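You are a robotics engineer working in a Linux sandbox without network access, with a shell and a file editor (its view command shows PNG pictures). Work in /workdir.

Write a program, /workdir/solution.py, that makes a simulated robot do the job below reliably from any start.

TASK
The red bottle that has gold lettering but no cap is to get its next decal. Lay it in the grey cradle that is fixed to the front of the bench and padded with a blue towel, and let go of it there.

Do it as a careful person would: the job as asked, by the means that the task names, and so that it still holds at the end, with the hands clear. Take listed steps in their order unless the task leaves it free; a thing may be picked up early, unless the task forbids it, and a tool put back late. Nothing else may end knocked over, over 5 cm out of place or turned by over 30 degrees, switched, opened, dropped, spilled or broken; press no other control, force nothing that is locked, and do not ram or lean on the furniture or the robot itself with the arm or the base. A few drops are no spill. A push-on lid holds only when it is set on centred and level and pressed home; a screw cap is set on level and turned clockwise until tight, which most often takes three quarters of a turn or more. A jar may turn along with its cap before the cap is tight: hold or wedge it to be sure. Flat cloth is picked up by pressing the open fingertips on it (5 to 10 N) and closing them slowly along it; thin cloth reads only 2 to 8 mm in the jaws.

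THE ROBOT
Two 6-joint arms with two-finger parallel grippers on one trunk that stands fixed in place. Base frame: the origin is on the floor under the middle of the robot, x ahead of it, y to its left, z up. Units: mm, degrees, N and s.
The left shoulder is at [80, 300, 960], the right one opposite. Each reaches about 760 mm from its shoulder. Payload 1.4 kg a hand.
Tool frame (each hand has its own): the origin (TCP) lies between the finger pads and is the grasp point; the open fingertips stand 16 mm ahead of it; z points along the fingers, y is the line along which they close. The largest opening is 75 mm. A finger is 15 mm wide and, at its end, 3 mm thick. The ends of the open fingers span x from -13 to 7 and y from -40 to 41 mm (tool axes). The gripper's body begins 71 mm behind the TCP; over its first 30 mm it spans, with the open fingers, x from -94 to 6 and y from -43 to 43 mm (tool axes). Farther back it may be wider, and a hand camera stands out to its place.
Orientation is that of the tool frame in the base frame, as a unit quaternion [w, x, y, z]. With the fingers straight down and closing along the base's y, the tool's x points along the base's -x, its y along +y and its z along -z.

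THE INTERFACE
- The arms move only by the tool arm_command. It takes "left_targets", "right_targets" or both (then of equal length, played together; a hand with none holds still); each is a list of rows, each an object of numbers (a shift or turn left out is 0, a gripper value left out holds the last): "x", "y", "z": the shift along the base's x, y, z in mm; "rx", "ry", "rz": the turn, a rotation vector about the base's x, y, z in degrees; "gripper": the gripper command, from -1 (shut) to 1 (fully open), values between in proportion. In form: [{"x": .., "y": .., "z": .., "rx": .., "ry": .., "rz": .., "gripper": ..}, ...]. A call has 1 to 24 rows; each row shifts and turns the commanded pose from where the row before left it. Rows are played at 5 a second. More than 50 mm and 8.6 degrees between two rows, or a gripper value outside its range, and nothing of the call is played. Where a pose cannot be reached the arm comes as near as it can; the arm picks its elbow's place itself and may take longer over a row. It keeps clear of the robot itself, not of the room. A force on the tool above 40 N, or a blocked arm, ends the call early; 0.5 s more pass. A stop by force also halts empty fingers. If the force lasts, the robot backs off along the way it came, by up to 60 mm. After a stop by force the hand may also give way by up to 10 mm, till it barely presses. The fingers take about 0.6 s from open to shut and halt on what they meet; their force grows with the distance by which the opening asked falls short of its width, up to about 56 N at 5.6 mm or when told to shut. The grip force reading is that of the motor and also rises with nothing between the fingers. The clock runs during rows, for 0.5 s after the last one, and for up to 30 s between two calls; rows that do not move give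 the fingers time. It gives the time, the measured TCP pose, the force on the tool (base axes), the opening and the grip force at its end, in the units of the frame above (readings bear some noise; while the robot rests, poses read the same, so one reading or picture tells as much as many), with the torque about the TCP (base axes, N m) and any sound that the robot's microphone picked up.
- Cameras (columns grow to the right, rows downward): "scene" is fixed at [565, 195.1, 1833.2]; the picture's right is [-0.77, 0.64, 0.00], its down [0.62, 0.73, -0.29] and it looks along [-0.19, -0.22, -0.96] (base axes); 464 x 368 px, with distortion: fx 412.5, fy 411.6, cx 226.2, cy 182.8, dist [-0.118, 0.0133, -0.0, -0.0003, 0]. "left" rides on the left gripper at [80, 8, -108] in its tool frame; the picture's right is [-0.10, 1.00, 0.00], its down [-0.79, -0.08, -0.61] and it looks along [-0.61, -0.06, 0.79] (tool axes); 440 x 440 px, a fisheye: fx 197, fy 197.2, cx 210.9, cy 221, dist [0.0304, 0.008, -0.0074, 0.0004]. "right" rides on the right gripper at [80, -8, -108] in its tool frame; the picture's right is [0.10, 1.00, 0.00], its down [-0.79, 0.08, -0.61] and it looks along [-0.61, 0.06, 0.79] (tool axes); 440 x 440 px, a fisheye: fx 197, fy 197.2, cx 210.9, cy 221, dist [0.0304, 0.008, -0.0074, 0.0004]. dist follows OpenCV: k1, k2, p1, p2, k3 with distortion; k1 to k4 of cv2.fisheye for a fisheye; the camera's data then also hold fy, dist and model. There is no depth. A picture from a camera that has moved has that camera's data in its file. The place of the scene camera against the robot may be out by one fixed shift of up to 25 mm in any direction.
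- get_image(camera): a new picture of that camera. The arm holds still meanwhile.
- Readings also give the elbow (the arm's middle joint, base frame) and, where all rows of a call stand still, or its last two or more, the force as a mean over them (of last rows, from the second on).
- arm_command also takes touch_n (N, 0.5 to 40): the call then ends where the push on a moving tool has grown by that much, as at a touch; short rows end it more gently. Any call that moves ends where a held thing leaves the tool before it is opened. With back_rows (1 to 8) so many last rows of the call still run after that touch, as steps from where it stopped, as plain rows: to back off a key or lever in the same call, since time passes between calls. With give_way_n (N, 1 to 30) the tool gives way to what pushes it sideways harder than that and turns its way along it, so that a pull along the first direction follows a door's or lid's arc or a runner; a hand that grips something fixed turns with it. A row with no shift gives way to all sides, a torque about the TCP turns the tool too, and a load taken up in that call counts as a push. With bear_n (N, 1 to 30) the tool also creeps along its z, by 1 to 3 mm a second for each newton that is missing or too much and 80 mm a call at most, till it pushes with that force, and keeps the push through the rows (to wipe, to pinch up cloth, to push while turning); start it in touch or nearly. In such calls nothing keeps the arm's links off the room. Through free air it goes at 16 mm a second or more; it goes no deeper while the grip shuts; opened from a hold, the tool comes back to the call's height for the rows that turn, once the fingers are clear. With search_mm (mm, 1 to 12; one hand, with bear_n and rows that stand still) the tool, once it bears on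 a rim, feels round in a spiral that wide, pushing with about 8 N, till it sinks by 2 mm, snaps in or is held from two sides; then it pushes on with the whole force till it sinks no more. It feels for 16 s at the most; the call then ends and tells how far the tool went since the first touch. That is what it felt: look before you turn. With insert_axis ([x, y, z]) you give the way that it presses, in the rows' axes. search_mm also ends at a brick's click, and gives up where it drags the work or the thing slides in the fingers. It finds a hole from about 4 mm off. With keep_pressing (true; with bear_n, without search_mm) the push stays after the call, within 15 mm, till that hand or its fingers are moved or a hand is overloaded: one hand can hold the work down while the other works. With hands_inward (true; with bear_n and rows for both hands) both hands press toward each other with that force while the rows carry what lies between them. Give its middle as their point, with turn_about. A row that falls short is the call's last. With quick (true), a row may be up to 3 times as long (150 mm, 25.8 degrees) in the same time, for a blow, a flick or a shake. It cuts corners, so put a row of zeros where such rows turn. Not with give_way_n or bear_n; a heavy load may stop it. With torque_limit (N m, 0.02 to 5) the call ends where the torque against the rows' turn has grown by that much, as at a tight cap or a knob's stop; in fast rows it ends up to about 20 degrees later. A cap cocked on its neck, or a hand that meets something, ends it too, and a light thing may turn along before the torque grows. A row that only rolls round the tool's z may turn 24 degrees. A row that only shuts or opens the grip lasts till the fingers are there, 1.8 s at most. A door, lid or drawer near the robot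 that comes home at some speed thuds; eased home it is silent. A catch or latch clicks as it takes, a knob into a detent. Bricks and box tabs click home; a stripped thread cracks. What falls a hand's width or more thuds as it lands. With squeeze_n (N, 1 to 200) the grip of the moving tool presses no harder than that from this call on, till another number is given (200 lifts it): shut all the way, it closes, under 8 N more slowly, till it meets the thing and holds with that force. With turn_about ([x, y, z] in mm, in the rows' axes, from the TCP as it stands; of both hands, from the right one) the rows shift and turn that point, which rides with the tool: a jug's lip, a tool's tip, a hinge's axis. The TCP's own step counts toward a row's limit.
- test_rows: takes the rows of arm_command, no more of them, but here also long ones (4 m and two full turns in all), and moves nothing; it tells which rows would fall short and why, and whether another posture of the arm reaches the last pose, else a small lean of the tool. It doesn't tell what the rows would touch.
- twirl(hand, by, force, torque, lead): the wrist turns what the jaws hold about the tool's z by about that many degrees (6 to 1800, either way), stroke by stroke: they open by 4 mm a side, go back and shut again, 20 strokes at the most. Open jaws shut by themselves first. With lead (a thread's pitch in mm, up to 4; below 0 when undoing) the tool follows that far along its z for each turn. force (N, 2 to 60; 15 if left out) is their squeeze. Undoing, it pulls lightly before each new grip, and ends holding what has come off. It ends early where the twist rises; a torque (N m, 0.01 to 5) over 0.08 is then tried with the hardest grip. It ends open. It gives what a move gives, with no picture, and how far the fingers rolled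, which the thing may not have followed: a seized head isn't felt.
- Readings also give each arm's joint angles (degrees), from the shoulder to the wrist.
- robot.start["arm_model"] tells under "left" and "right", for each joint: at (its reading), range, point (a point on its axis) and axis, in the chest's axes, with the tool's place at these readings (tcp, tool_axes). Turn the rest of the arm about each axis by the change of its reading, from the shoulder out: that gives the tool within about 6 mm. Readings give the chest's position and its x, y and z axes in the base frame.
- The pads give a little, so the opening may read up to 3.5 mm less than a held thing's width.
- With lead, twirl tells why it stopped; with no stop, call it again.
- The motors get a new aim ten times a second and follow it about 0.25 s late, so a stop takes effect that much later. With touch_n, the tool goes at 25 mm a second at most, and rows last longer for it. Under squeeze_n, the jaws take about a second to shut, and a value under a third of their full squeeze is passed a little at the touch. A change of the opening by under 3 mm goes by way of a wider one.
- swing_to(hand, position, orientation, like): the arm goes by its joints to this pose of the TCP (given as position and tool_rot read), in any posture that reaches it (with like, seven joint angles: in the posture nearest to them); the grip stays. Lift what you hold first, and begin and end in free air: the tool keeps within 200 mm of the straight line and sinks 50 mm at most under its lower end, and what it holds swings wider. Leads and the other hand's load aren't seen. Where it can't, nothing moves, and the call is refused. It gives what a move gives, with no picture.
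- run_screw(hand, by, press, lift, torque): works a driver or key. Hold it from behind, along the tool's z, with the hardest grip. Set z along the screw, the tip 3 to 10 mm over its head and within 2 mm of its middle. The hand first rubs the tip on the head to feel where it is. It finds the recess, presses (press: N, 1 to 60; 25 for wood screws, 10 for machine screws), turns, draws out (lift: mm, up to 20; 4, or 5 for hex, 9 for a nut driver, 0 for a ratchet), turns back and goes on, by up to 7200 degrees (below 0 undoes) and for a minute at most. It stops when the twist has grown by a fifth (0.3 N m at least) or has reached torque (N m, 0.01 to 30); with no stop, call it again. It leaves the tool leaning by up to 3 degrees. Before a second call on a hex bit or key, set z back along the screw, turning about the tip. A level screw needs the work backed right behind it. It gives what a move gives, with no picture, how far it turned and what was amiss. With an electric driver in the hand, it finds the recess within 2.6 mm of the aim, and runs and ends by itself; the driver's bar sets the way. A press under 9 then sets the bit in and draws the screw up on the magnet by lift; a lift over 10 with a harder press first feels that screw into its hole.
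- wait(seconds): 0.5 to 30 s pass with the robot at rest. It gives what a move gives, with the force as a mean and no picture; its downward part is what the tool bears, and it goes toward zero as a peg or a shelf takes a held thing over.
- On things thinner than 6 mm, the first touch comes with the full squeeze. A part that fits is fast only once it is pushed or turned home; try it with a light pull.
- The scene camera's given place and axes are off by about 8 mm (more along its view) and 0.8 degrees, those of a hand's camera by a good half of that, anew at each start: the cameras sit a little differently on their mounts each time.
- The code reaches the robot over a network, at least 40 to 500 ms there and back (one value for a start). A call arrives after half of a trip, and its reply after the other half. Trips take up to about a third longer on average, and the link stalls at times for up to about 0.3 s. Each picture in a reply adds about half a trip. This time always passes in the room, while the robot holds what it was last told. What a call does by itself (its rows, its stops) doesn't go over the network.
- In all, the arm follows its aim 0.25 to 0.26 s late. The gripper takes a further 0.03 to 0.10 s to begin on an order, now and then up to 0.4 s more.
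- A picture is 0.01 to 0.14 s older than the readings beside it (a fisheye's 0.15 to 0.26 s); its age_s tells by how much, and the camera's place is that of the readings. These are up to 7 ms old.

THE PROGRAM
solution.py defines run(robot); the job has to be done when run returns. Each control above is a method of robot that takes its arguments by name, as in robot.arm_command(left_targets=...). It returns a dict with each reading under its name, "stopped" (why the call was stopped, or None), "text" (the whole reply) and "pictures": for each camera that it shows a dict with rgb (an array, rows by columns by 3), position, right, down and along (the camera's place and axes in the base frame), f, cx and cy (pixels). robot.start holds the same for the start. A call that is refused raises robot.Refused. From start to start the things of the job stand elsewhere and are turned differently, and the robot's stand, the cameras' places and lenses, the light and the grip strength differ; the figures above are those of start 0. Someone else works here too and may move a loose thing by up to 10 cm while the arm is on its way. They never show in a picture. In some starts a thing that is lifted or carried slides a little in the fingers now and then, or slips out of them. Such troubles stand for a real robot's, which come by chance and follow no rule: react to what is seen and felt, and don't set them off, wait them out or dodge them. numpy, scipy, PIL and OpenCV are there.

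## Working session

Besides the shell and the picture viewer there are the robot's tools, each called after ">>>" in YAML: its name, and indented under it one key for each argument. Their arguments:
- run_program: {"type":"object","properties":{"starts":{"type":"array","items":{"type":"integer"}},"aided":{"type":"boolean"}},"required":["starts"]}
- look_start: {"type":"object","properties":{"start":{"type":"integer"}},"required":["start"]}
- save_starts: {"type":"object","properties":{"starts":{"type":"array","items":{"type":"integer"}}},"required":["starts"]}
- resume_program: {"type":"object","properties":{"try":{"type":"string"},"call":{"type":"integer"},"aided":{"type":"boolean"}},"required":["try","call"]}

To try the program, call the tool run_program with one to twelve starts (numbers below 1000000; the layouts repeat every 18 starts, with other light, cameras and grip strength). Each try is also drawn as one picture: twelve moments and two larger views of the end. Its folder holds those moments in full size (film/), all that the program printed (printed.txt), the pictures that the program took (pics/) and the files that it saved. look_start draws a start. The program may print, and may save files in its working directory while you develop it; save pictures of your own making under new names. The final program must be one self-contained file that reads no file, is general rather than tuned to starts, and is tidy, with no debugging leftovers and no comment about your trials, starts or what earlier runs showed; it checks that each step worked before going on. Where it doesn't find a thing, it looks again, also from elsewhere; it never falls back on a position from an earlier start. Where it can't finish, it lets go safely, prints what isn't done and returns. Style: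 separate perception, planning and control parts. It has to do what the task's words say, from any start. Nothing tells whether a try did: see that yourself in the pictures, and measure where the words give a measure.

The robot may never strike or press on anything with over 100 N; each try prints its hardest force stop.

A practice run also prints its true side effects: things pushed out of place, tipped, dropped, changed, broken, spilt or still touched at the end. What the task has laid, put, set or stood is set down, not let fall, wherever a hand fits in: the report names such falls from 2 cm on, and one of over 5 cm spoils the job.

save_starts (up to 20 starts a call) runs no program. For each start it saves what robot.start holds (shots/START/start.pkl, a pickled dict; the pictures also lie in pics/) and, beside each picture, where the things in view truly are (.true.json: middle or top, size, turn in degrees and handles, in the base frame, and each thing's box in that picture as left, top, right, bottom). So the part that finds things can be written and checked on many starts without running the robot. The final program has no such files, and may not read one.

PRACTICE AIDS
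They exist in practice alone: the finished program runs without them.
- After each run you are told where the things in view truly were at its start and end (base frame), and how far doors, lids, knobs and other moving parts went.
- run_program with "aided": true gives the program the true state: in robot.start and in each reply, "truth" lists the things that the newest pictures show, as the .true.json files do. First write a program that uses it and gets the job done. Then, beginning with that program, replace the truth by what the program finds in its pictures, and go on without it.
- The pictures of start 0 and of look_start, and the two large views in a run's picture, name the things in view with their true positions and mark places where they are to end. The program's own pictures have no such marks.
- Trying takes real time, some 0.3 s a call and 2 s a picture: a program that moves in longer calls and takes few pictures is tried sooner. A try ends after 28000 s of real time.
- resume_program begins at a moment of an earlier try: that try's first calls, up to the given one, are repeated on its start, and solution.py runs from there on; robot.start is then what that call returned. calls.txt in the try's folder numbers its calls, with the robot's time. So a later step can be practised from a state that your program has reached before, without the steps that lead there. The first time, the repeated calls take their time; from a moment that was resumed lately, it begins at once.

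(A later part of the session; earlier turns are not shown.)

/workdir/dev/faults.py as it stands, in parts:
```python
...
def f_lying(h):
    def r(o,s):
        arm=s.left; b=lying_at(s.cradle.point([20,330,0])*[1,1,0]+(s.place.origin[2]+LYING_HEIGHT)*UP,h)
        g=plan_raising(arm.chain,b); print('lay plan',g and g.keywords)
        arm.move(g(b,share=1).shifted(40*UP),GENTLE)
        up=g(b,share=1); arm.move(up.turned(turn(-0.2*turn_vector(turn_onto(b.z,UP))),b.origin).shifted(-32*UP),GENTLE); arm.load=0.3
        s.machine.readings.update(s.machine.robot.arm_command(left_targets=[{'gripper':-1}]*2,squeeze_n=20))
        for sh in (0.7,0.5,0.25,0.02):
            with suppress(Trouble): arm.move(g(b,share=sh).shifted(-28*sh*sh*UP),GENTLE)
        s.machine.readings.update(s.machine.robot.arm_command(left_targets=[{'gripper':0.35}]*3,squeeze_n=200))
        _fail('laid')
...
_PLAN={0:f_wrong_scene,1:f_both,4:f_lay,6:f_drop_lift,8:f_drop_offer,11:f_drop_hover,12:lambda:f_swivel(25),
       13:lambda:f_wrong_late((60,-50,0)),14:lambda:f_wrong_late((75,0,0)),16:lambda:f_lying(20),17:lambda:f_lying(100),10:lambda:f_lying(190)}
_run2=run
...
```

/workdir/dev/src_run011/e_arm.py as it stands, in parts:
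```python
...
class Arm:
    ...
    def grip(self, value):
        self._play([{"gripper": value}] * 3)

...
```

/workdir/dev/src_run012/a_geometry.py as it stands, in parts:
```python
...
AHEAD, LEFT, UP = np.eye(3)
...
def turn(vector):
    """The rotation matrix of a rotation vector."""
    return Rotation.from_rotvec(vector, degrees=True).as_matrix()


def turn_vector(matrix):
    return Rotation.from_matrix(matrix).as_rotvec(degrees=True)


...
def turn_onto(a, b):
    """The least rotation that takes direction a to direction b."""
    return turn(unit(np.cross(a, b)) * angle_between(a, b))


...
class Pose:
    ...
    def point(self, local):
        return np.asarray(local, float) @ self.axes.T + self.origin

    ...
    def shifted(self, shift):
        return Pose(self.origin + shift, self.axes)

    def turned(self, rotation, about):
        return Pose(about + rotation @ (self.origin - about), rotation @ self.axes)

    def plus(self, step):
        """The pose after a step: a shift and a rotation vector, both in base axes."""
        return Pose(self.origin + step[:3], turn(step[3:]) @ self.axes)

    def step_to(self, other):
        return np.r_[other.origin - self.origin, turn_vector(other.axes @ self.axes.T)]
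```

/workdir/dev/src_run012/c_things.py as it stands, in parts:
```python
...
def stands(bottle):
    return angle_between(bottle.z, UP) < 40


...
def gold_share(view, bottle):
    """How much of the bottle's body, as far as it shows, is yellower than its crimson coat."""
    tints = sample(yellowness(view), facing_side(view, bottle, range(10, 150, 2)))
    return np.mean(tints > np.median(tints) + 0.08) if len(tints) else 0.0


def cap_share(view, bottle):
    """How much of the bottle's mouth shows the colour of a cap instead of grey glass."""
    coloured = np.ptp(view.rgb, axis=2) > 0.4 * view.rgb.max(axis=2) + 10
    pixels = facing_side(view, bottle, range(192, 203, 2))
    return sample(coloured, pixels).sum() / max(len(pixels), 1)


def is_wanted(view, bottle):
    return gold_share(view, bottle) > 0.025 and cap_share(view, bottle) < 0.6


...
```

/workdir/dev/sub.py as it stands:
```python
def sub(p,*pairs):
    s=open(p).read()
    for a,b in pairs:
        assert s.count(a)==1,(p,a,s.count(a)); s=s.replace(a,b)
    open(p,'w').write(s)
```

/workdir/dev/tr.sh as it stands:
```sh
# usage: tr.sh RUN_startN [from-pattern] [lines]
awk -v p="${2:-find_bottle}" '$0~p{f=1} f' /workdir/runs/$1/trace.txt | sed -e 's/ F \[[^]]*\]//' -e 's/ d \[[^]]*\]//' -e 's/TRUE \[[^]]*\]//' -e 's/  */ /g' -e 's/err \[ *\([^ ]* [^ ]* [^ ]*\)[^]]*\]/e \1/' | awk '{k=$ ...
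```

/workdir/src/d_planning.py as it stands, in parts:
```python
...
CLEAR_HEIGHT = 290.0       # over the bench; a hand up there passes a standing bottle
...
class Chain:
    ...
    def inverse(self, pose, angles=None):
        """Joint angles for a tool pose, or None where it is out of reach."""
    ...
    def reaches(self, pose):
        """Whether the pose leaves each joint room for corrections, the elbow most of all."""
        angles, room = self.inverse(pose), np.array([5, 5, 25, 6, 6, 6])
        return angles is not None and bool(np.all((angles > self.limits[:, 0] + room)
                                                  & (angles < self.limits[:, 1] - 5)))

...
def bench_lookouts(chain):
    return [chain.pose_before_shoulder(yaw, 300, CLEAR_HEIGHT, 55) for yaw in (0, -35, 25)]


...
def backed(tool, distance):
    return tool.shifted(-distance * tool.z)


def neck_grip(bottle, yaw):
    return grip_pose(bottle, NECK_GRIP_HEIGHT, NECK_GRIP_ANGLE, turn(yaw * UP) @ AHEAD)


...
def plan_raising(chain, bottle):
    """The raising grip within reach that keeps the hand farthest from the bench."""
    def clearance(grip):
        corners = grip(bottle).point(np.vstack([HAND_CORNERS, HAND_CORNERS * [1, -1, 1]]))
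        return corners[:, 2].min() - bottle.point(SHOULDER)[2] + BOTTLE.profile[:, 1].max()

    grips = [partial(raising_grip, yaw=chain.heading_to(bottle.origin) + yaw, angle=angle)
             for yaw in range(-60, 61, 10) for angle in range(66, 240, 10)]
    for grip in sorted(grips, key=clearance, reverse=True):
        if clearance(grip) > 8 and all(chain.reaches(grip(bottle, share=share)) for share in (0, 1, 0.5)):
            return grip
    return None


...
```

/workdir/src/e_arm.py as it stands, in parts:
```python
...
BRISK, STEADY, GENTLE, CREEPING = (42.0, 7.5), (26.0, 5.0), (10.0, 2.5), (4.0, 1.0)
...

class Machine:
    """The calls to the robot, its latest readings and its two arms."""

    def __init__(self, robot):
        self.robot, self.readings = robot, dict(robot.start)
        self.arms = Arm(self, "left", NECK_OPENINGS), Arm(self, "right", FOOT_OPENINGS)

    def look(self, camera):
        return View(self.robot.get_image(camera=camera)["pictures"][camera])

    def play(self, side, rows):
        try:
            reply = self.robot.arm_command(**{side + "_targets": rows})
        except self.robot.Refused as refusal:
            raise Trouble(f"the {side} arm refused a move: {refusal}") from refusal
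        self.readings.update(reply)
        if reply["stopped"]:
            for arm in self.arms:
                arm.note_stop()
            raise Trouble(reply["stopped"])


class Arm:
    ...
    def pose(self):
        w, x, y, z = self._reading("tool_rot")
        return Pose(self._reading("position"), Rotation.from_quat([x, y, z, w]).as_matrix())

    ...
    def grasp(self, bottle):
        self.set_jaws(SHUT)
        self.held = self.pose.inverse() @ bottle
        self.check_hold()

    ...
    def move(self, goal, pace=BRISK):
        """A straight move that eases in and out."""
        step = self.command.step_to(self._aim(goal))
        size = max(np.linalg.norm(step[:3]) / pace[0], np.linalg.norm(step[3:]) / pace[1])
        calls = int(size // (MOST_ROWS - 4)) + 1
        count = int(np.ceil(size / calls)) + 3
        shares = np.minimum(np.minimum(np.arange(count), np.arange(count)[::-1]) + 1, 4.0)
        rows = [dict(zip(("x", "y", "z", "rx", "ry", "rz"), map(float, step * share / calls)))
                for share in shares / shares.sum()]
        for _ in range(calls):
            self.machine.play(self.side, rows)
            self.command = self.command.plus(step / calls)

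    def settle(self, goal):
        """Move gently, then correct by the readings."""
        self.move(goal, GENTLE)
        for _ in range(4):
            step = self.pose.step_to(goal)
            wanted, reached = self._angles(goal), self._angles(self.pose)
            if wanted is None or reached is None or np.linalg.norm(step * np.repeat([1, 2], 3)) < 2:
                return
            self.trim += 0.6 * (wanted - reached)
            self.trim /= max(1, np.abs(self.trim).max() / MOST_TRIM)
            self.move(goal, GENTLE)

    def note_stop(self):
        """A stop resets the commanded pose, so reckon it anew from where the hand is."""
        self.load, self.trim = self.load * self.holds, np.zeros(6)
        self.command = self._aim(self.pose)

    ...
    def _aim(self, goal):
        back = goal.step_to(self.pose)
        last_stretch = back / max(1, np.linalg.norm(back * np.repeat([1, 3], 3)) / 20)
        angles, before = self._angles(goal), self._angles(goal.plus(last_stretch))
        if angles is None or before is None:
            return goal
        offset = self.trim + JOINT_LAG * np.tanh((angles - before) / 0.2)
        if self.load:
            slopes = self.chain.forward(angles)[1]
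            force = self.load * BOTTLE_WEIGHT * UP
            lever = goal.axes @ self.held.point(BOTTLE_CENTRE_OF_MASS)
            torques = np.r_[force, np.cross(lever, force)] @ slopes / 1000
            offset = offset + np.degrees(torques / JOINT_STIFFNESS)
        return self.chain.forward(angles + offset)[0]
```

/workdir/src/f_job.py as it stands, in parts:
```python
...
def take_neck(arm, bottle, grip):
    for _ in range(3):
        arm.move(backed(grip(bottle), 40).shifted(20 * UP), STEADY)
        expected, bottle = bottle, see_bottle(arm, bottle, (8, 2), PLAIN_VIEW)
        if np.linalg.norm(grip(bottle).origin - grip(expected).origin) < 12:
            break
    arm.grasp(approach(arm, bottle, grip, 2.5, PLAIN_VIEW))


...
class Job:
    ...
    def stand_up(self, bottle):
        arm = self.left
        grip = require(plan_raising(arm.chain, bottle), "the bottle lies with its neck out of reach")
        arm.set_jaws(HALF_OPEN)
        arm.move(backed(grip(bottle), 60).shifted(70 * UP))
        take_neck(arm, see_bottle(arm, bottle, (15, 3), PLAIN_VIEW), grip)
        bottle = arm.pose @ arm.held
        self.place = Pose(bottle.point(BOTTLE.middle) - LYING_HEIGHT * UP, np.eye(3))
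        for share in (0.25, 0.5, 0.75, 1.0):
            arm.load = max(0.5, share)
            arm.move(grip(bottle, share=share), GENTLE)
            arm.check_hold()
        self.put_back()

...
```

>>> run_program:
  starts: [16,17,10,11]
  aided: true

```text
start 16: the program ran to its end; ended at 291 s after 182 calls; force stops 0; side effects: none; picture: runs/014_start16/film.png
truly, at the start (base frame, mm): decorated bottle middle [482.0, 291.0, 982.0], turned 92.0 degrees; bottle cradle top [425.0, -56.0, 912.0], turned -90.0 degrees; gold stripe decal middle [341.0, -242.0, 880.0], its own corners [[341.0, -137.0, 880.0], [334.0, -348.0, 880.0], [341.0, -348.0, 880.0], [348.0, -137.0, 880.0]], 100% lying open; large rubber squeegee middle [499.0, 149.0, 883.0], turned -76.0 degrees; bottle swab middle [506.0, 449.0, 886.0], turned 15.0 degrees; beige tub middle [528.0, -333.0, 899.0], turned -90.0 degrees; band decal sheet middle [516.0, -296.0, 922.0], its own corners [[394.0, -198.0, 922.0], [389.0, -388.0, 923.0], [638.0, -394.0, 923.0], [643.0, -204.0, 923.0]], 100% lying open; band decal sheet middle [516.0, -289.0, 923.0], its own corners [[399.0, -183.0, 922.0], [383.0, -372.0, 923.0], [632.0, -394.0, 923.0], [648.0, -205.0, 923.0]], 100% lying open; drinking flask middle [525.0, 565.0, 989.0], turned -90.0 degrees; lid middle [525.0, 565.0, 1090.0], turned -90.0 degrees; small rubber squeegee middle [377.0, -177.0, 883.0], turned -180.0 degrees; wipe sachet middle [569.0, 506.0, 882.0]; blue towel middle [355.0, -47.0, 914.0], its own corners [[403.0, 17.0, 905.0], [405.0, -112.0, 914.0], [402.0, -104.0, 923.0], [395.0, 25.0, 911.0]], 51% lying open; black tray middle [558.0, -306.0, 917.0], turned -90.0 degrees; sponge middle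 [390.0, 650.0, 896.0]; bench scale middle [450.0, -795.0, 889.0], turned -90.0 degrees
truly, at the end (base frame, mm): decorated bottle middle [406.0, 267.0, 920.0], turned 100.0 degrees; bottle cradle top [425.0, -56.0, 912.0], turned -90.0 degrees; gold stripe decal middle [341.0, -242.0, 880.0], its own corners [[341.0, -137.0, 880.0], [334.0, -348.0, 880.0], [341.0, -348.0, 880.0], [348.0, -137.0, 880.0]], 100% lying open; small rubber squeegee middle [377.0, -177.0, 883.0], turned -180.0 degrees; band decal sheet middle [516.0, -289.0, 923.0], its own corners [[399.0, -183.0, 922.0], [383.0, -372.0, 923.0], [632.0, -394.0, 923.0], [648.0, -205.0, 923.0]], 100% lying open; band decal sheet middle [516.0, -296.0, 922.0], its own corners [[394.0, -198.0, 922.0], [389.0, -388.0, 923.0], [638.0, -394.0, 923.0], [643.0, -204.0, 923.0]], 100% lying open; beige tub middle [528.0, -333.0, 899.0], turned -90.0 degrees; lid middle [525.0, 565.0, 1090.0], turned -90.0 degrees; black tray middle [558.0, -306.0, 917.0], turned -90.0 degrees; blue towel middle [355.0, -47.0, 914.0], its own corners [[403.0, 17.0, 905.0], [405.0, -112.0, 914.0], [402.0, -104.0, 923.0], [395.0, 25.0, 911.0]], 51% lying open; large rubber squeegee middle [499.0, 149.0, 883.0], turned -76.0 degrees; drinking flask middle [525.0, 565.0, 989.0], turned -90.0 degrees; stripe decal sheet middle [625.0, -308.0, 922.0], its own corners [[539.0, -200.0, 922.0], [551.0, -425.0, 922.0], [711.0, -416.0, 922.0], [699.0, -192.0, 922.0]], 100% lying open; bottle swab middle [506.0, 449.0, 886.0], turned 15.0 degrees; seal decal middle [598.0, -134.0, 936.0], its own corners [[575.0, -128.0, 937.0], [592.0, -157.0, 936.0], [621.0, -140.0, 937.0], [604.0, -111.0, 936.0]], 100% lying open; wipe sachet middle [569.0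, 506.0, 882.0]
truly, parts that move: bench scale tare button slides from 0 (shut) to 2 (open) mm: -0 at the start, -0 to -0 on the way, -0 at the end
lay plan {'yaw': np.float64(19.373827720684467), 'angle': 86}
Starting over: INJECTED laid.
Starting over: the bottle is no longer in line with the jaws.
Starting over: the bottle is no longer in line with the jaws.
Starting over: the bottle is no longer in line with the jaws.
Starting over: the left hand does not get to the bottle.
Starting over: no lettered red bottle without a cap is within reach.
Not done: the bottle is not known to lie in the cradle, since none of 6 attempts worked.

start 17: the program ran to its end; ended at 242 s after 140 calls; force stops 0; side effects: none; picture: runs/014_start17/film.png
truly, at the start (base frame, mm): decorated bottle middle [419.0, 239.0, 982.0], turned 62.0 degrees; bottle cradle top [475.0, -56.0, 912.0], turned -90.0 degrees; gold stripe decal middle [391.0, -242.0, 880.0], its own corners [[391.0, -137.0, 880.0], [384.0, -348.0, 880.0], [391.0, -348.0, 880.0], [398.0, -137.0, 880.0]], 100% lying open; small rubber squeegee middle [427.0, -177.0, 883.0], turned -180.0 degrees; band decal sheet middle [566.0, -289.0, 923.0], its own corners [[449.0, -183.0, 922.0], [433.0, -372.0, 923.0], [682.0, -394.0, 923.0], [698.0, -205.0, 923.0]], 100% lying open; band decal sheet middle [566.0, -296.0, 922.0], its own corners [[444.0, -198.0, 922.0], [439.0, -388.0, 923.0], [688.0, -394.0, 923.0], [693.0, -204.0, 923.0]], 100% lying open; blue towel middle [405.0, -47.0, 914.0], its own corners [[453.0, 17.0, 905.0], [455.0, -112.0, 914.0], [452.0, -104.0, 923.0], [445.0, 25.0, 911.0]], 51% lying open; beige tub middle [578.0, -333.0, 899.0], turned -90.0 degrees; black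 tray middle [608.0, -306.0, 917.0], turned -90.0 degrees; sponge middle [440.0, 650.0, 896.0]; bottle swab middle [556.0, 449.0, 886.0], turned 15.0 degrees; large rubber squeegee middle [549.0, 149.0, 883.0], turned -76.0 degrees; wipe sachet middle [619.0, 506.0, 882.0]; drinking flask middle [575.0, 565.0, 989.0], turned -90.0 degrees; stripe decal sheet middle [675.0, -308.0, 922.0], its own corners [[589.0, -200.0, 922.0], [601.0, -425.0, 922.0], [761.0, -416.0, 922.0], [749.0, -192.0, 922.0]], 100% lying open; seal decal middle [648.0, -134.0, 936.0], its own corners [[625.0, -128.0, 937.0], [642.0, -157.0, 936.0], [671.0, -140.0, 937.0], [654.0, -111.0, 936.0]], 100% lying open
truly, at the end (base frame, mm): decorated bottle middle [480.0, -58.0, 970.0], turned 79.0 degrees; bottle cradle top [475.0, -56.0, 912.0], turned -90.0 degrees; gold stripe decal middle [391.0, -242.0, 880.0], its own corners [[391.0, -137.0, 880.0], [384.0, -348.0, 880.0], [391.0, -348.0, 880.0], [398.0, -137.0, 880.0]], 100% lying open; small rubber squeegee middle [427.0, -177.0, 883.0], turned -180.0 degrees; band decal sheet middle [566.0, -289.0, 923.0], its own corners [[449.0, -183.0, 922.0], [433.0, -372.0, 923.0], [682.0, -394.0, 923.0], [698.0, -205.0, 923.0]], 100% lying open; band decal sheet middle [566.0, -296.0, 922.0], its own corners [[444.0, -198.0, 922.0], [439.0, -388.0, 923.0], [688.0, -394.0, 923.0], [693.0, -204.0, 923.0]], 100% lying open; blue towel middle [405.0, -47.0, 914.0], its own corners [[453.0, 16.0, 905.0], [455.0, -112.0, 914.0], [453.0, -105.0, 923.0], [444.0, 25.0, 912.0]], 51% lying open; beige tub middle [578.0, -333.0, 899.0], turned -90.0 degrees; black tray middle [608.0, -306.0, 917.0], turned -90.0 degrees; lid middle [575.0, 565.0, 1090.0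], turned -90.0 degrees; large rubber squeegee middle [549.0, 148.0, 883.0], turned -76.0 degrees; drinking flask middle [575.0, 565.0, 989.0], turned -90.0 degrees; stripe decal sheet middle [675.0, -308.0, 922.0], its own corners [[589.0, -200.0, 922.0], [601.0, -425.0, 922.0], [761.0, -416.0, 922.0], [749.0, -192.0, 922.0]], 100% lying open; seal decal middle [648.0, -134.0, 936.0], its own corners [[625.0, -128.0, 937.0], [642.0, -157.0, 936.0], [671.0, -140.0, 937.0], [654.0, -111.0, 936.0]], 100% lying open; bottle swab middle [555.0, 448.0, 886.0], turned 15.0 degrees
lay plan {'yaw': np.float64(25.285646945139277), 'angle': 106}
Starting over: INJECTED laid.
Done: the bottle lies in the cradle and the hands are clear.

start 10: the program ran to its end; ended at 165 s after 98 calls; force stops 0; side effects: none; picture: runs/014_start10/film.png
truly, at the start (base frame, mm): decorated bottle middle [412.0, 217.0, 982.0], turned 155.0 degrees; bottle cradle top [475.0, -106.0, 912.0], turned -90.0 degrees; gold stripe decal middle [391.0, -292.0, 880.0], its own corners [[391.0, -187.0, 880.0], [384.0, -398.0, 880.0], [391.0, -398.0, 880.0], [398.0, -187.0, 880.0]], 100% lying open; small rubber squeegee middle [427.0, -227.0, 883.0], turned -180.0 degrees; blue towel middle [405.0, -97.0, 914.0], its own corners [[453.0, -33.0, 905.0], [455.0, -162.0, 914.0], [452.0, -154.0, 923.0], [445.0, -25.0, 911.0]], 51% lying open; band decal sheet middle [566.0, -339.0, 923.0], its own corners [[449.0, -233.0, 922.0], [433.0, -422.0, 923.0], [682.0, -444.0, 923.0], [698.0, -255.0, 923.0]], 100% lying open; band decal sheet middle [566.0, -346.0, 922.0], its own corners [[444.0, -248.0, 922.0], [439.0, -438.0, 923.0], [688.0, -444.0, 923.0], [693.0, -254.0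, 923.0]], 100% lying open; sponge middle [440.0, 600.0, 896.0]; beige tub middle [578.0, -383.0, 899.0], turned -90.0 degrees; black tray middle [608.0, -356.0, 917.0], turned -90.0 degrees; bottle swab middle [556.0, 399.0, 886.0], turned 15.0 degrees; drinking flask middle [575.0, 515.0, 989.0], turned -90.0 degrees; seal decal middle [648.0, -184.0, 936.0], its own corners [[625.0, -178.0, 937.0], [642.0, -207.0, 936.0], [671.0, -190.0, 937.0], [654.0, -161.0, 936.0]], 100% lying open; large rubber squeegee middle [549.0, 99.0, 883.0], turned -76.0 degrees; stripe decal sheet middle [675.0, -358.0, 922.0], its own corners [[589.0, -250.0, 922.0], [601.0, -475.0, 922.0], [761.0, -466.0, 922.0], [749.0, -242.0, 922.0]], 100% lying open; pink tub middle [690.0, -177.0, 906.0], turned -101.0 degrees
truly, at the end (base frame, mm): decorated bottle middle [480.0, -107.0, 970.0], turned 176.0 degrees; bottle cradle top [475.0, -106.0, 912.0], turned -90.0 degrees; gold stripe decal middle [391.0, -292.0, 880.0], its own corners [[391.0, -187.0, 880.0], [384.0, -398.0, 880.0], [391.0, -398.0, 880.0], [398.0, -187.0, 880.0]], 100% lying open; small rubber squeegee middle [427.0, -227.0, 883.0], turned -180.0 degrees; blue towel middle [405.0, -98.0, 914.0], its own corners [[454.0, -34.0, 905.0], [455.0, -162.0, 913.0], [453.0, -155.0, 923.0], [444.0, -26.0, 912.0]], 51% lying open; lid middle [575.0, 515.0, 1090.0], turned -90.0 degrees; band decal sheet middle [566.0, -339.0, 923.0], its own corners [[449.0, -233.0, 922.0], [433.0, -422.0, 923.0], [682.0, -444.0, 923.0], [698.0, -255.0, 923.0]], 100% lying open; band decal sheet middle [566.0, -346.0, 922.0], its own corners [[444.0, -248.0, 922.0], [439.0, -438.0, 923.0], [688.0, -444.0, 923.0], [693.0, -254.0, 923.0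]], 100% lying open; beige tub middle [578.0, -383.0, 899.0], turned -90.0 degrees; drinking flask middle [575.0, 515.0, 989.0], turned -90.0 degrees; black tray middle [608.0, -356.0, 917.0], turned -90.0 degrees; large rubber squeegee middle [549.0, 99.0, 883.0], turned -76.0 degrees; bottle swab middle [556.0, 399.0, 886.0], turned 15.0 degrees; seal decal middle [648.0, -184.0, 936.0], its own corners [[625.0, -178.0, 937.0], [642.0, -207.0, 936.0], [671.0, -190.0, 937.0], [654.0, -161.0, 936.0]], 100% lying open; stripe decal sheet middle [675.0, -358.0, 922.0], its own corners [[589.0, -250.0, 922.0], [601.0, -475.0, 922.0], [761.0, -466.0, 922.0], [749.0, -242.0, 922.0]], 100% lying open; wipe sachet middle [619.0, 456.0, 882.0]
lay plan {'yaw': np.float64(12.29385540744158), 'angle': 226}
Starting over: INJECTED laid.
Done: the bottle lies in the cradle and the hands are clear.

start 11: the program ran to its end; ended at 240 s after 124 calls; force stops 0; side effects: work bottle was dropped, not set down; picture: runs/014_start11/film.png
truly, at the start (base frame, mm): decorated bottle middle [518.0, 253.0, 982.0], turned -87.0 degrees; bottle cradle top [525.0, -56.0, 912.0], turned -90.0 degrees; gold stripe decal middle [441.0, -242.0, 880.0], its own corners [[441.0, -137.0, 880.0], [434.0, -348.0, 880.0], [441.0, -348.0, 880.0], [448.0, -137.0, 880.0]], 100% lying open; small rubber squeegee middle [477.0, -177.0, 883.0], turned -180.0 degrees; blue towel middle [455.0, -47.0, 914.0], its own corners [[503.0, 17.0, 905.0], [505.0, -112.0, 914.0], [502.0, -104.0, 923.0], [495.0, 25.0, 911.0]], 51% lying open; band decal sheet middle [616.0, -289.0, 923.0], its own corners [[499.0, -183.0, 922.0], [483.0, -372.0, 923.0], [732.0, -394.0, 923.0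], [748.0, -205.0, 923.0]], 100% lying open; band decal sheet middle [616.0, -296.0, 922.0], its own corners [[494.0, -198.0, 922.0], [489.0, -388.0, 923.0], [738.0, -394.0, 923.0], [743.0, -204.0, 923.0]], 100% lying open; beige tub middle [628.0, -333.0, 899.0], turned -90.0 degrees; large rubber squeegee middle [599.0, 149.0, 883.0], turned -76.0 degrees; black tray middle [658.0, -306.0, 917.0], turned -90.0 degrees; bottle swab middle [606.0, 449.0, 886.0], turned 15.0 degrees; sponge middle [490.0, 650.0, 896.0]; wipe sachet middle [669.0, 506.0, 882.0]; stripe decal sheet middle [725.0, -308.0, 922.0], its own corners [[639.0, -200.0, 922.0], [651.0, -425.0, 922.0], [811.0, -416.0, 922.0], [799.0, -192.0, 922.0]], 100% lying open; drinking flask middle [625.0, 565.0, 989.0], turned -90.0 degrees; seal decal middle [698.0, -134.0, 936.0], its own corners [[675.0, -128.0, 937.0], [692.0, -157.0, 936.0], [721.0, -140.0, 937.0], [704.0, -111.0, 936.0]], 100% lying open
truly, at the end (base frame, mm): decorated bottle middle [-43.0, 243.0, 147.0], turned 157.0 degrees; bottle cradle top [525.0, -56.0, 912.0], turned -90.0 degrees; gold stripe decal middle [441.0, -242.0, 880.0], its own corners [[441.0, -137.0, 880.0], [434.0, -348.0, 880.0], [441.0, -348.0, 880.0], [448.0, -137.0, 880.0]], 100% lying open; small rubber squeegee middle [477.0, -177.0, 883.0], turned -180.0 degrees; lid middle [625.0, 565.0, 1090.0], turned -90.0 degrees; large rubber squeegee middle [599.0, 149.0, 883.0], turned -76.0 degrees; blue towel middle [454.0, -47.0, 914.0], its own corners [[503.0, 17.0, 904.0], [505.0, -112.0, 914.0], [502.0, -104.0, 923.0], [491.0, 25.0, 910.0]], 51% lying open; drinking flask middle [625.0, 565.0, 989.0], turned -90.0 degrees; band decal sheet middle [616.0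, -289.0, 923.0], its own corners [[499.0, -183.0, 922.0], [483.0, -372.0, 923.0], [732.0, -394.0, 923.0], [748.0, -205.0, 923.0]], 100% lying open; band decal sheet middle [616.0, -296.0, 922.0], its own corners [[494.0, -198.0, 922.0], [489.0, -388.0, 923.0], [738.0, -394.0, 923.0], [743.0, -204.0, 923.0]], 100% lying open; bottle swab middle [606.0, 449.0, 886.0], turned 15.0 degrees; sponge middle [490.0, 650.0, 896.0]; beige tub middle [628.0, -333.0, 899.0], turned -90.0 degrees; wipe sachet middle [669.0, 506.0, 882.0]; black tray middle [658.0, -306.0, 917.0], turned -90.0 degrees
Starting over: the right hand does not hold the bottle.
Starting over: no lettered red bottle without a cap is within reach.
Starting over: no lettered red bottle without a cap is within reach.
Starting over: no lettered red bottle without a cap is within reach.
Starting over: no lettered red bottle without a cap is within reach.
Starting over: no lettered red bottle without a cap is within reach.
Not done: the bottle is not known to lie in the cradle, since none of 6 attempts worked.
```

```bash
cd /workdir && grep -c stand_up runs/014_start1{0,7}/trace.txt; sh dev/tr.sh 014_start16 'stand_up' 16 | sed -e 's/ w [0-9].*//'; echo;  sh dev/tr.sh 014_start17 'stand_up' 32 | sed -e 's/load.*//' -e 's/ c \[[^]]*\] tilt [^|]*//'; grep -A6 'find_bottle' runs/014_start16/trace.txt | tail -7 | cut -c1-150; tail -32 runs/014_start16/trace.txt | grep 'gold\|BOTTLE' | cut -c1-60
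```

```text
runs/014_start10/trace.txt:0
runs/014_start17/trace.txt:1
 >> stand_up
[44] grip left_targets 0.35 -> 50.4 75.0
[45] 77.4 l to [ 510. 300. 1036.] e -60.8 14. 21.
[46] pic left rel [ 5. 333. 39.] tilt 86 yaw 109.0
 fit#17 BOTTLE 0.94 c [427.7 276.3 917.7] tilt 91.7 hd 18 | h 129.7 off [ 31.6 -18.7 138.9] alpha 75.4 side 13.5
[47] 79.9 l to [515. 306. 975.] e -60.3 12.4 16.2
[48] pic left rel [ 5. 333. 39.] tilt 86 yaw 109.0
 fit#18 BOTTLE 0.94 c [430.7 276.6 918.2] tilt 91.0 hd 18 | h 136.8 off [ 12.2 -25.4 75. ] alpha 76.4 side 12.6
[49] 83.1 l to [520. 306. 916.] e -49.2 -0.4 52.5
[54] pic left rel [ 14. 325. 41.] tilt 92 yaw 107.0
 fit#19 BOTTLE 0.86 c [439.6 268.7 918.1] tilt 94.6 hd 19 | h 138.5 off [ 17.4 -14. 53.5] alpha 68.6 side 13.2
Starting over: the bottle is no longer in line with the jaws.
 >> let_go
[55] 92.8 l to [471. 303. 968.] e -57.8 13.9 18.3
[56] grip left_targets 1.0 -> 74.9 75.0
[57] 98.6 l to [ 365. 335. 1061.] e -60.4 14.9 21.4

 >> stand_up
[44] grip left_targets 0.35 -> 51.1 74.7
[45] 80.2 l to [ 464. 382. 1003.] e 0.2 0.3 -3.9 w 51.1 0.0 
[46] pic left rel [ 63. 335. 39.] tilt 86 yaw 178.0
 fit#12 BOTTLE 0.96| h 224.7 off [-31. 62. 65.9] alpha 115.4 side 0.2
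[47] 82.6 l to [485. 379. 949.] e 1.3 -0.1 -1.6 w 51.1 0.0 
[48] pic left rel [ 63. 335. 39.] tilt 86 yaw 178.0
 fit#13 BOTTLE 0.95| h 216.3 off [-17.5 17.2 35.6] alpha 116.1 side -0.2
[49] 85.3 l to [522. 367. 919.] e 3.6 1.7 3.9 w 50.6 0.0 
[54] pic left rel [ 63. 335. 39.] tilt 86 yaw 179.0
 fit#14 BOTTLE 0.92| h 194.8 off [ 0.1 2.4 -0.2] alpha 116.6 side -0.2
[55] 93.2 l to [522. 369. 919.] e 0.4 0.4 2.5 w 50.8 0.1 
[59] pic left rel [ 63. 335. 39.] tilt 86 yaw 179.0
 fit#15 BOTTLE 0.93| h 194.6 off [-0. 1.8 0. ] alpha 116.4 side 0.2
[60] grip left_targets -1.0 -> 26.0 74.7
[61] 103.2 l to [525. 351. 989.] e -4.4 -5.3 -8.3 w 26.0 53.9 
[62] 106.3 l to [ 534. 309. 1047.] e -5.2 -4.3 -11.3 w 26.0 54.2 
[63] 109.5 l to [ 546. 249. 1086.] e -8.4 1.5 -17.6 w 26.0 53.9 
[64] 112.5 l to [ 559. 178. 1099.] e -6.4 4.3 -10.3 w 26.0 54.2 
 >> put_back
[65] pic left rel [ 83. 242. 121.] tilt 11 yaw 115.0
 fit#16 Xchoose 0.98| h 193.6 off [-0.1 -0.4 0.2] alpha 116.0 side 0.3
[66] 115.5 l to [ 541. 270. 1116.] e -6.6 1.8 -16.6 w 26.0 53.5 
[67] pic left rel [ 48. 324. 131.] tilt 2 yaw 86.0
 fit#17 Xchoose 0.90| h 193.9 off [ 0.6 -0.4 -1.2] alpha 117.2 side 0.2
[68] 118.2 l to [ 543. 270. 1082.] e -6.6 1.6 -10.6 w 26.0 53.6 
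[69] 121.7 l to [ 543. 270. 1067.] e -0.1 0.2 3. w 26.0 53.6 
[70] 123.1 l to [ 543. 270. 1070.] e -0.1 -0.5 0.3 w 26.0 54.4 
[71] grip left_targets 1.0 -> 74.9 74.7
[72] 128.1 l to [ 463. 274. 1111.] e -0. 0.1 -3.5 w 74.9 0.0 
[73] 130.1 l to [ 463. 274. 1170.] e 1.8 -0.5 -1.6 w 74.9 0.1 
[74] 132.2 l to [ 310. 300. 1170.] e -0.9 0. -1. w 74.9 0.1 
 >> find_bottle
[163]  pic scene TRUE [406.0, 267.0, 920.0] rel [-19. 323.  40.] tilt 90 yaw 100.0
   fit#59 Xchoose 1.00 d [0. 0. 0. 0. 0. 0.] c [388.9 273.  926.8] tilt 86.7 hd 11
   fit#60 Xchoose 0.89 d [0. 0. 0. 0. 0. 0.] c [ 645.4 -499.5  970.4] tilt 2.9 hd 99
   fit#61 Xchoose 0.89 d [0. 0. 0. 0. 0. 0.] c [ 644.8 -497.2  974.3] tilt 3.1 hd 100
[164] 262.5 l to [ 231.  285. 1145.] err [ 0.3  0.4  4.5 -0.3 -0.9 -0.6] F [0.7, 2.0, -1.4] w 74.5 0.0 load 0.0
[165]  pic left TRUE [406.0, 267.0, 920.0] rel [-19. 323.  40.] tilt 90 yaw 100.0
   fit#62 BOTTLE 0.81 d [ 13.1  -4.3 -14.5  -0.6   4.3   0.8
   gold 0.111 cap 0.85
   fit#65 BOTTLE 0.88 d [-2.6  1.6 -7.7 -0.2 -0.3 -0.4] c [3
   gold 0.116 cap 1.00
   fit#68 BOTTLE 0.47 d [  4.   15.7 -32.2  -0.2  -1.2  -1.9
   fit#70 BOTTLE 0.87 d [-6.8  6.  -2.9 -0.3  1.3 -0.5] c [3
   gold 0.117 cap 0.99
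```

```bash
cd /workdir && grep -c UNREACH runs/014_start16/trace.txt && python3 - <<'E'
import sys; sys.path.insert(0,'dev')
from sub import sub
sub('src/c_things.py',('''    return gold_share(view, bottle) > 0.025 and cap_share(view, bottle) < 0.6
''','''    """Lettered and without a cap; a lying bottle may hide its mouth until it is stood up."""
    return gold_share(view, bottle) > 0.025 and not (stands(bottle) and cap_share(view, bottle) > 0.6)
'''))
sub('src/d_planning.py',("300, CLEAR_HEIGHT, 55)","300, CLEAR_HEIGHT, 50)"),
('''def neck_grip(''','''def before_grip(tool):
    return backed(tool, 40).shifted(20 * UP)


def neck_grip('''),
('''        if clearance(grip) > 8 and all(chain.reaches(grip(bottle, share=share)) for share in (0, 1, 0.5)):
''','''        way = [before_grip(grip(bottle))] + [grip(bottle, share=share) for share in (0, 0.5, 1)]
        if clearance(grip) > 8 and all(map(chain.reaches, way)):
'''))
sub('src/f_job.py',("arm.move(backed(grip(bottle), 40).shifted(20 * UP), STEADY)","arm.move(before_grip(grip(bottle)), STEADY)"),
("        arm.move(backed(grip(bottle), 60).shifted(70 * UP))\n","        arm.move(arm.pose.plus(0.6 * arm.pose.step_to(before_grip(grip(bottle)))))\n"))
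sub('src/e_arm.py',
('''        self.held = self.pose.inverse() @ bottle
''','''        self.held, self.trim = self.pose.inverse() @ bottle, np.zeros(6)
'''),
('''            self.command = self.command.plus(step / calls)
''','''            self.command = self.command.plus(step / calls)
        if step_size(self.pose.step_to(goal)) > (15 if self.held is None else 30):
            self.reckon_anew()
'''),
('''np.linalg.norm(step * np.repeat([1, 2], 3)) < 2:''','''step_size(step) < 2:'''),
('''back / max(1, np.linalg.norm(back * np.repeat([1, 3], 3)) / 20)''','''back / max(1, step_size(back) / 18)'''),
('''    def note_stop(self):
        """A stop resets the commanded pose, so reckon it anew from where the hand is."""''','''    def reckon_anew(self):
        """A stop or a row out of reach resets the commanded pose to where the hand has got."""'''),
("arm.note_stop()","arm.reckon_anew()"),
('''class Machine:''','''def step_size(step):
    """In mm, with a degree counted as two."""
    return np.linalg.norm(step * np.repeat([1, 2], 3))


class Machine:'''))
sub('dev/faults.py',('''up.turned(turn(-0.2*turn_vector(turn_onto(b.z,UP))),b.origin).shifted(-32*UP),GENTLE); arm.load=0.3''','''up.turned(turn(-0.36*turn_vector(turn_onto(b.z,UP))),b.origin),GENTLE); arm.load=0.2; arm.move(arm.pose.shifted(-22*UP),GENTLE)'''),
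("squeeze_n=20))","squeeze_n=8))"),("(0.7,0.5,0.25,0.02)","(0.55,0.4,0.2,0.02)"),("s.cradle.point([20,330,0])","s.cradle.point([50,330,0])"),
("16:lambda:f_lying(20),","16:lambda:f_lying(20),15:lambda:f_lying(-70),"))
E
sh dev/build.sh dev/faults.py; grep -A9 '>> hand_over' runs/014_start11/trace.txt | tail -0; sh dev/tr.sh 014_start11 'grip right_targets 1' 6
```

```text
9
[47] grip right_targets 1.0 -> 74.9 75.1
 !! ['heard: thud']
[48] grip right_targets 1.0 -> 74.9 75.1
[49] grip right_targets -1.0 -> 74.9 0.0
 >> lay_down
 >> lay_down
```

>>> run_program:
  starts: [16,10,12]
  aided: true

```text
start 16: the program ran to its end; ended at 279 s after 166 calls; force stops 0; side effects: none; picture: runs/015_start16/film.png
truly, at the start (base frame, mm): decorated bottle middle [482.0, 291.0, 982.0], turned 92.0 degrees; bottle cradle top [425.0, -56.0, 912.0], turned -90.0 degrees; gold stripe decal middle [341.0, -242.0, 880.0], its own corners [[341.0, -137.0, 880.0], [334.0, -348.0, 880.0], [341.0, -348.0, 880.0], [348.0, -137.0, 880.0]], 100% lying open; large rubber squeegee middle [499.0, 149.0, 883.0], turned -76.0 degrees; bottle swab middle [506.0, 449.0, 886.0], turned 15.0 degrees; beige tub middle [528.0, -333.0, 899.0], turned -90.0 degrees; band decal sheet middle [516.0, -296.0, 922.0], its own corners [[394.0, -198.0, 922.0], [389.0, -388.0, 923.0], [638.0, -394.0, 923.0], [643.0, -204.0, 923.0]], 100% lying open; band decal sheet middle [516.0, -289.0, 923.0], its own corners [[399.0, -183.0, 922.0], [383.0, -372.0, 923.0], [632.0, -394.0, 923.0], [648.0, -205.0, 923.0]], 100% lying open; drinking flask middle [525.0, 565.0, 989.0], turned -90.0 degrees; lid middle [525.0, 565.0, 1090.0], turned -90.0 degrees; small rubber squeegee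 middle [377.0, -177.0, 883.0], turned -180.0 degrees; wipe sachet middle [569.0, 506.0, 882.0]; blue towel middle [355.0, -47.0, 914.0], its own corners [[403.0, 17.0, 905.0], [405.0, -112.0, 914.0], [402.0, -104.0, 923.0], [395.0, 25.0, 911.0]], 51% lying open; black tray middle [558.0, -306.0, 917.0], turned -90.0 degrees; sponge middle [390.0, 650.0, 896.0]; bench scale middle [450.0, -795.0, 889.0], turned -90.0 degrees
truly, at the end (base frame, mm): decorated bottle middle [430.0, -55.0, 970.0], turned 80.0 degrees; bottle cradle top [425.0, -56.0, 912.0], turned -90.0 degrees; gold stripe decal middle [341.0, -242.0, 880.0], its own corners [[341.0, -137.0, 880.0], [334.0, -348.0, 880.0], [341.0, -348.0, 880.0], [348.0, -137.0, 880.0]], 100% lying open; small rubber squeegee middle [377.0, -177.0, 883.0], turned -180.0 degrees; band decal sheet middle [516.0, -289.0, 923.0], its own corners [[399.0, -183.0, 922.0], [383.0, -372.0, 923.0], [632.0, -394.0, 923.0], [648.0, -205.0, 923.0]], 100% lying open; band decal sheet middle [516.0, -296.0, 922.0], its own corners [[394.0, -198.0, 922.0], [389.0, -388.0, 923.0], [638.0, -394.0, 923.0], [643.0, -204.0, 923.0]], 100% lying open; beige tub middle [528.0, -333.0, 899.0], turned -90.0 degrees; black tray middle [558.0, -306.0, 917.0], turned -90.0 degrees; blue towel middle [355.0, -47.0, 914.0], its own corners [[404.0, 16.0, 905.0], [405.0, -112.0, 913.0], [402.0, -105.0, 923.0], [394.0, 24.0, 912.0]], 51% lying open; large rubber squeegee middle [499.0, 149.0, 883.0], turned -76.0 degrees; drinking flask middle [525.0, 565.0, 989.0], turned -90.0 degrees; stripe decal sheet middle [625.0, -308.0, 922.0], its own corners [[539.0, -200.0, 922.0], [551.0, -425.0, 922.0], [711.0, -416.0, 922.0], [699.0, -192.0, 922.0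]], 100% lying open; seal decal middle [598.0, -134.0, 936.0], its own corners [[575.0, -128.0, 937.0], [592.0, -157.0, 936.0], [621.0, -140.0, 937.0], [604.0, -111.0, 936.0]], 100% lying open; bottle swab middle [506.0, 449.0, 886.0], turned 15.0 degrees; wipe sachet middle [569.0, 506.0, 882.0]; plain red bottle middle [650.0, -495.0, 982.0], turned 50.0 degrees
truly, parts that move: bench scale tare button slides from 0 (shut) to 2 (open) mm: -0 at the start, -0 to -0 on the way, -0 at the end
lay plan {'yaw': np.float64(20.37172436961859), 'angle': 76}
Starting over: INJECTED laid.
Starting over: the left hand does not get to the bottle.
Done: the bottle lies in the cradle and the hands are clear.

start 10: the program ran to its end; ended at 194 s after 129 calls; force stops 0; side effects: none; picture: runs/015_start10/film.png
truly, at the start (base frame, mm): decorated bottle middle [412.0, 217.0, 982.0], turned 155.0 degrees; bottle cradle top [475.0, -106.0, 912.0], turned -90.0 degrees; gold stripe decal middle [391.0, -292.0, 880.0], its own corners [[391.0, -187.0, 880.0], [384.0, -398.0, 880.0], [391.0, -398.0, 880.0], [398.0, -187.0, 880.0]], 100% lying open; small rubber squeegee middle [427.0, -227.0, 883.0], turned -180.0 degrees; blue towel middle [405.0, -97.0, 914.0], its own corners [[453.0, -33.0, 905.0], [455.0, -162.0, 914.0], [452.0, -154.0, 923.0], [445.0, -25.0, 911.0]], 51% lying open; band decal sheet middle [566.0, -339.0, 923.0], its own corners [[449.0, -233.0, 922.0], [433.0, -422.0, 923.0], [682.0, -444.0, 923.0], [698.0, -255.0, 923.0]], 100% lying open; band decal sheet middle [566.0, -346.0, 922.0], its own corners [[444.0, -248.0, 922.0], [439.0, -438.0, 923.0], [688.0, -444.0, 923.0], [693.0, -254.0, 923.0]], 100% lying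 open; sponge middle [440.0, 600.0, 896.0]; beige tub middle [578.0, -383.0, 899.0], turned -90.0 degrees; black tray middle [608.0, -356.0, 917.0], turned -90.0 degrees; bottle swab middle [556.0, 399.0, 886.0], turned 15.0 degrees; drinking flask middle [575.0, 515.0, 989.0], turned -90.0 degrees; seal decal middle [648.0, -184.0, 936.0], its own corners [[625.0, -178.0, 937.0], [642.0, -207.0, 936.0], [671.0, -190.0, 937.0], [654.0, -161.0, 936.0]], 100% lying open; large rubber squeegee middle [549.0, 99.0, 883.0], turned -76.0 degrees; stripe decal sheet middle [675.0, -358.0, 922.0], its own corners [[589.0, -250.0, 922.0], [601.0, -475.0, 922.0], [761.0, -466.0, 922.0], [749.0, -242.0, 922.0]], 100% lying open; pink tub middle [690.0, -177.0, 906.0], turned -101.0 degrees
truly, at the end (base frame, mm): decorated bottle middle [533.0, 229.0, 919.0], turned 105.0 degrees; bottle cradle top [475.0, -106.0, 912.0], turned -90.0 degrees; gold stripe decal middle [391.0, -292.0, 880.0], its own corners [[391.0, -187.0, 880.0], [384.0, -398.0, 880.0], [391.0, -398.0, 880.0], [398.0, -187.0, 880.0]], 100% lying open; small rubber squeegee middle [427.0, -227.0, 883.0], turned -180.0 degrees; blue towel middle [405.0, -97.0, 914.0], its own corners [[453.0, -33.0, 905.0], [455.0, -162.0, 914.0], [452.0, -154.0, 923.0], [445.0, -25.0, 911.0]], 51% lying open; lid middle [575.0, 515.0, 1090.0], turned -90.0 degrees; band decal sheet middle [566.0, -339.0, 923.0], its own corners [[449.0, -233.0, 922.0], [433.0, -422.0, 923.0], [682.0, -444.0, 923.0], [698.0, -255.0, 923.0]], 100% lying open; band decal sheet middle [566.0, -346.0, 922.0], its own corners [[444.0, -248.0, 922.0], [439.0, -438.0, 923.0], [688.0, -444.0, 923.0], [693.0, -254.0, 923.0]], 100% lying open; beige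 tub middle [578.0, -383.0, 899.0], turned -90.0 degrees; drinking flask middle [575.0, 515.0, 989.0], turned -90.0 degrees; black tray middle [608.0, -356.0, 917.0], turned -90.0 degrees; large rubber squeegee middle [549.0, 99.0, 883.0], turned -76.0 degrees; bottle swab middle [556.0, 399.0, 886.0], turned 15.0 degrees; seal decal middle [648.0, -184.0, 936.0], its own corners [[625.0, -178.0, 937.0], [642.0, -207.0, 936.0], [671.0, -190.0, 937.0], [654.0, -161.0, 936.0]], 100% lying open; wipe sachet middle [619.0, 456.0, 882.0]; stripe decal sheet middle [675.0, -358.0, 922.0], its own corners [[589.0, -250.0, 922.0], [601.0, -475.0, 922.0], [761.0, -466.0, 922.0], [749.0, -242.0, 922.0]], 100% lying open
lay plan {'yaw': np.float64(12.706024312383267), 'angle': 226}
Starting over: INJECTED laid.
Starting over: the left camera does not show the bottle where it was expected.
Starting over: the left camera does not show the bottle where it was expected.
Starting over: the left camera does not show the bottle where it was expected.
Starting over: the left camera does not show the bottle where it was expected.
Starting over: the left camera does not show the bottle where it was expected.
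Not done: the bottle is not known to lie in the cradle, since none of 6 attempts worked.

start 12: the program ran to its end; ended at 244 s after 149 calls; force stops 0; side effects: none; picture: runs/015_start12/film.png
truly, at the start (base frame, mm): decorated bottle middle [456.0, 268.0, 982.0], turned 92.0 degrees; bottle cradle top [475.0, -56.0, 912.0], turned -90.0 degrees; gold stripe decal middle [391.0, -242.0, 880.0], its own corners [[391.0, -137.0, 880.0], [384.0, -348.0, 880.0], [391.0, -348.0, 880.0], [398.0, -137.0, 880.0]], 100% lying open; small rubber squeegee middle [427.0, -177.0, 883.0], turned -180.0 degrees; band decal sheet middle [566.0, -289.0, 923.0], its own corners [[449.0, -183.0, 922.0], [433.0, -372.0, 923.0], [682.0, -394.0, 923.0], [698.0, -205.0, 923.0]], 100% lying open; band decal sheet middle [566.0, -296.0, 922.0], its own corners [[444.0, -198.0, 922.0], [439.0, -388.0, 923.0], [688.0, -394.0, 923.0], [693.0, -204.0, 923.0]], 100% lying open; blue towel middle [405.0, -47.0, 914.0], its own corners [[453.0, 17.0, 905.0], [455.0, -112.0, 914.0], [452.0, -104.0, 923.0], [445.0, 25.0, 911.0]], 51% lying open; beige tub middle [578.0, -333.0, 899.0], turned -90.0 degrees; black tray middle [608.0, -306.0, 917.0], turned -90.0 degrees; sponge middle [440.0, 650.0, 896.0]; bottle swab middle [556.0, 449.0, 886.0], turned 15.0 degrees; large rubber squeegee middle [549.0, 149.0, 883.0], turned -76.0 degrees; wipe sachet middle [619.0, 506.0, 882.0]; drinking flask middle [575.0, 565.0, 989.0], turned -90.0 degrees; stripe decal sheet middle [675.0, -308.0, 922.0], its own corners [[589.0, -200.0, 922.0], [601.0, -425.0, 922.0], [761.0, -416.0, 922.0], [749.0, -192.0, 922.0]], 100% lying open; seal decal middle [648.0, -134.0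, 936.0], its own corners [[625.0, -128.0, 937.0], [642.0, -157.0, 936.0], [671.0, -140.0, 937.0], [654.0, -111.0, 936.0]], 100% lying open
truly, at the end (base frame, mm): decorated bottle middle [485.0, -55.0, 971.0], turned 98.0 degrees; bottle cradle top [475.0, -56.0, 912.0], turned -90.0 degrees; gold stripe decal middle [391.0, -242.0, 880.0], its own corners [[391.0, -137.0, 880.0], [384.0, -348.0, 880.0], [391.0, -348.0, 880.0], [398.0, -137.0, 880.0]], 100% lying open; small rubber squeegee middle [427.0, -177.0, 883.0], turned -180.0 degrees; band decal sheet middle [566.0, -289.0, 923.0], its own corners [[449.0, -183.0, 922.0], [433.0, -372.0, 923.0], [682.0, -394.0, 923.0], [698.0, -205.0, 923.0]], 100% lying open; band decal sheet middle [566.0, -296.0, 922.0], its own corners [[444.0, -198.0, 922.0], [439.0, -388.0, 923.0], [688.0, -394.0, 923.0], [693.0, -204.0, 923.0]], 100% lying open; blue towel middle [405.0, -47.0, 914.0], its own corners [[454.0, 16.0, 905.0], [455.0, -112.0, 913.0], [453.0, -105.0, 923.0], [444.0, 25.0, 912.0]], 51% lying open; beige tub middle [578.0, -333.0, 899.0], turned -90.0 degrees; lid middle [575.0, 565.0, 1090.0], turned -90.0 degrees; black tray middle [608.0, -306.0, 917.0], turned -90.0 degrees; large rubber squeegee middle [551.0, 149.0, 883.0], turned -76.0 degrees; drinking flask middle [575.0, 565.0, 989.0], turned -90.0 degrees; bottle swab middle [556.0, 449.0, 886.0], turned 15.0 degrees; seal decal middle [648.0, -134.0, 936.0], its own corners [[625.0, -128.0, 937.0], [642.0, -157.0, 936.0], [671.0, -140.0, 937.0], [654.0, -111.0, 936.0]], 100% lying open; stripe decal sheet middle [675.0, -308.0, 922.0], its own corners [[589.0, -200.0, 922.0], [601.0, -425.0, 922.0], [761.0, -416.0, 922.0], [749.0, -192.0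, 922.0]], 100% lying open
Starting over: the right hand does not hold the bottle.
Done: the bottle lies in the cradle and the hands are clear.
```

```bash
cd /workdir; sh dev/tr.sh 015_start10 'stand_up' 12 | sed -e 's/ w [0-9].*//'; echo; sh dev/tr.sh 015_start16 'stand_up' 22 | sed -e 's/ w [0-9][^U]*//' -e 's/ c \[[^]]*\] tilt [^|]*//' | grep -v pic;  sh dev/tr.sh 015_start12 'grip right_targets -1' 16 | sed -e 's/load.*//' | tail -10
```

```text
 >> stand_up
[42] grip left_targets 0.35 -> 50.7 74.8
[43] 75.5 l to [ 410. 246. 1042.] e -1.1 -1.9 -1.8
[44] pic left rel [ 55. 335. 39.] tilt 86 yaw 105.0
 fit#9 BOTTLE 0.94 c [538.5 235.8 922.2] tilt 88.8 hd 172 | h 233.6 off [84.2 9.6 78. ] alpha -137.1 side -0.8
[45] 77.8 l to [418. 252. 973.] e -0.6 -1.4 0.6
[46] pic left rel [ 55. 335. 39.] tilt 86 yaw 105.0
 fit#10 BOTTLE 0.89 c [538.7 234.7 921.9] tilt 87.5 hd 172 | h 226.0 off [33.1 0.1 33.4] alpha -134.7 side -0.2
[47] 80.7 l to [446. 247. 926.] e -1.5 -0.5 -2.4
[50] pic left rel [ 56. 335. 39.] tilt 86 yaw 105.0
 fit#11 BOTTLE 0.38 c [537.4 231. 923. ] tilt 87.4 hd 173 | h 195.8 off [-1. -3.3 -1. ] alpha -133.6 side -0.3
[51] pic left rel [ 56. 335. 39.] tilt 86 yaw 105.0

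 >> stand_up
[36] grip left_targets 0.35 -> 51.0 75.0
[37] 66.0 l to [ 440. 301. 1040.] e 1. 0. 0.2
 fit#12 BOTTLE 0.93| h 83.2 off [ 58.1 -23.1 109.6] alpha 60.5 side 8.4
[39] 68.7 l to [545. 309. 973.] e -11.7 -1.4 8.UNREACH
 fit#13 BOTTLE 0.93| h 182.7 off [19.5 -2.9 68.8] alpha 74.1 side 1.8
[41] 72.1 l to [545. 309. 909.] e -6.1 -1.3 0.1
 fit#14 BOTTLE 0.93| h 185.1 off [ -2.1 0.3 -10.4] alpha 78.4 side -0.0
[47] 80.3 l to [550. 312. 921.] e -5.8 -0.5 -6.9
 fit#15 BOTTLE 0.93| h 191.3 off [-0.2 -1.7 -0.8] alpha 75.9 side 0.3
[53] 88.2 l to [549. 311. 921.] e -4.9 0.2 -0.7
 fit#16 BOTTLE 0.93| h 191.1 off [ 0.6 -1.8 2.6] alpha 75.8 side 0.3
[59] 96.2 l to [549. 311. 921.] e -5.2 0. 2.6
 fit#17 BOTTLE 0.93| h 190.5 off [-0.1 -1.7 -0.5] alpha 76.0 side 0.3
Starting over: the left hand does not get to the bottle.
 >> let_go
 !! ['heard: thud', 'stopped in row 2 (right hand): the held thing left the tool; the commanded pose is now the measured one']
[47] grip right_targets -1 -> 74.6 54.5
[48] 72.4 r to [ 408. -33. 1046.] e -0.3 -2.4 -7.7 w 0.0 45.3 
[49] grip right_targets -1 -> 74.6 0.0
 >> lay_down
 >> lay_down
 >> lay_down
 >> lay_down
Starting over: the right hand does not hold the bottle.
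 >> let_go
```

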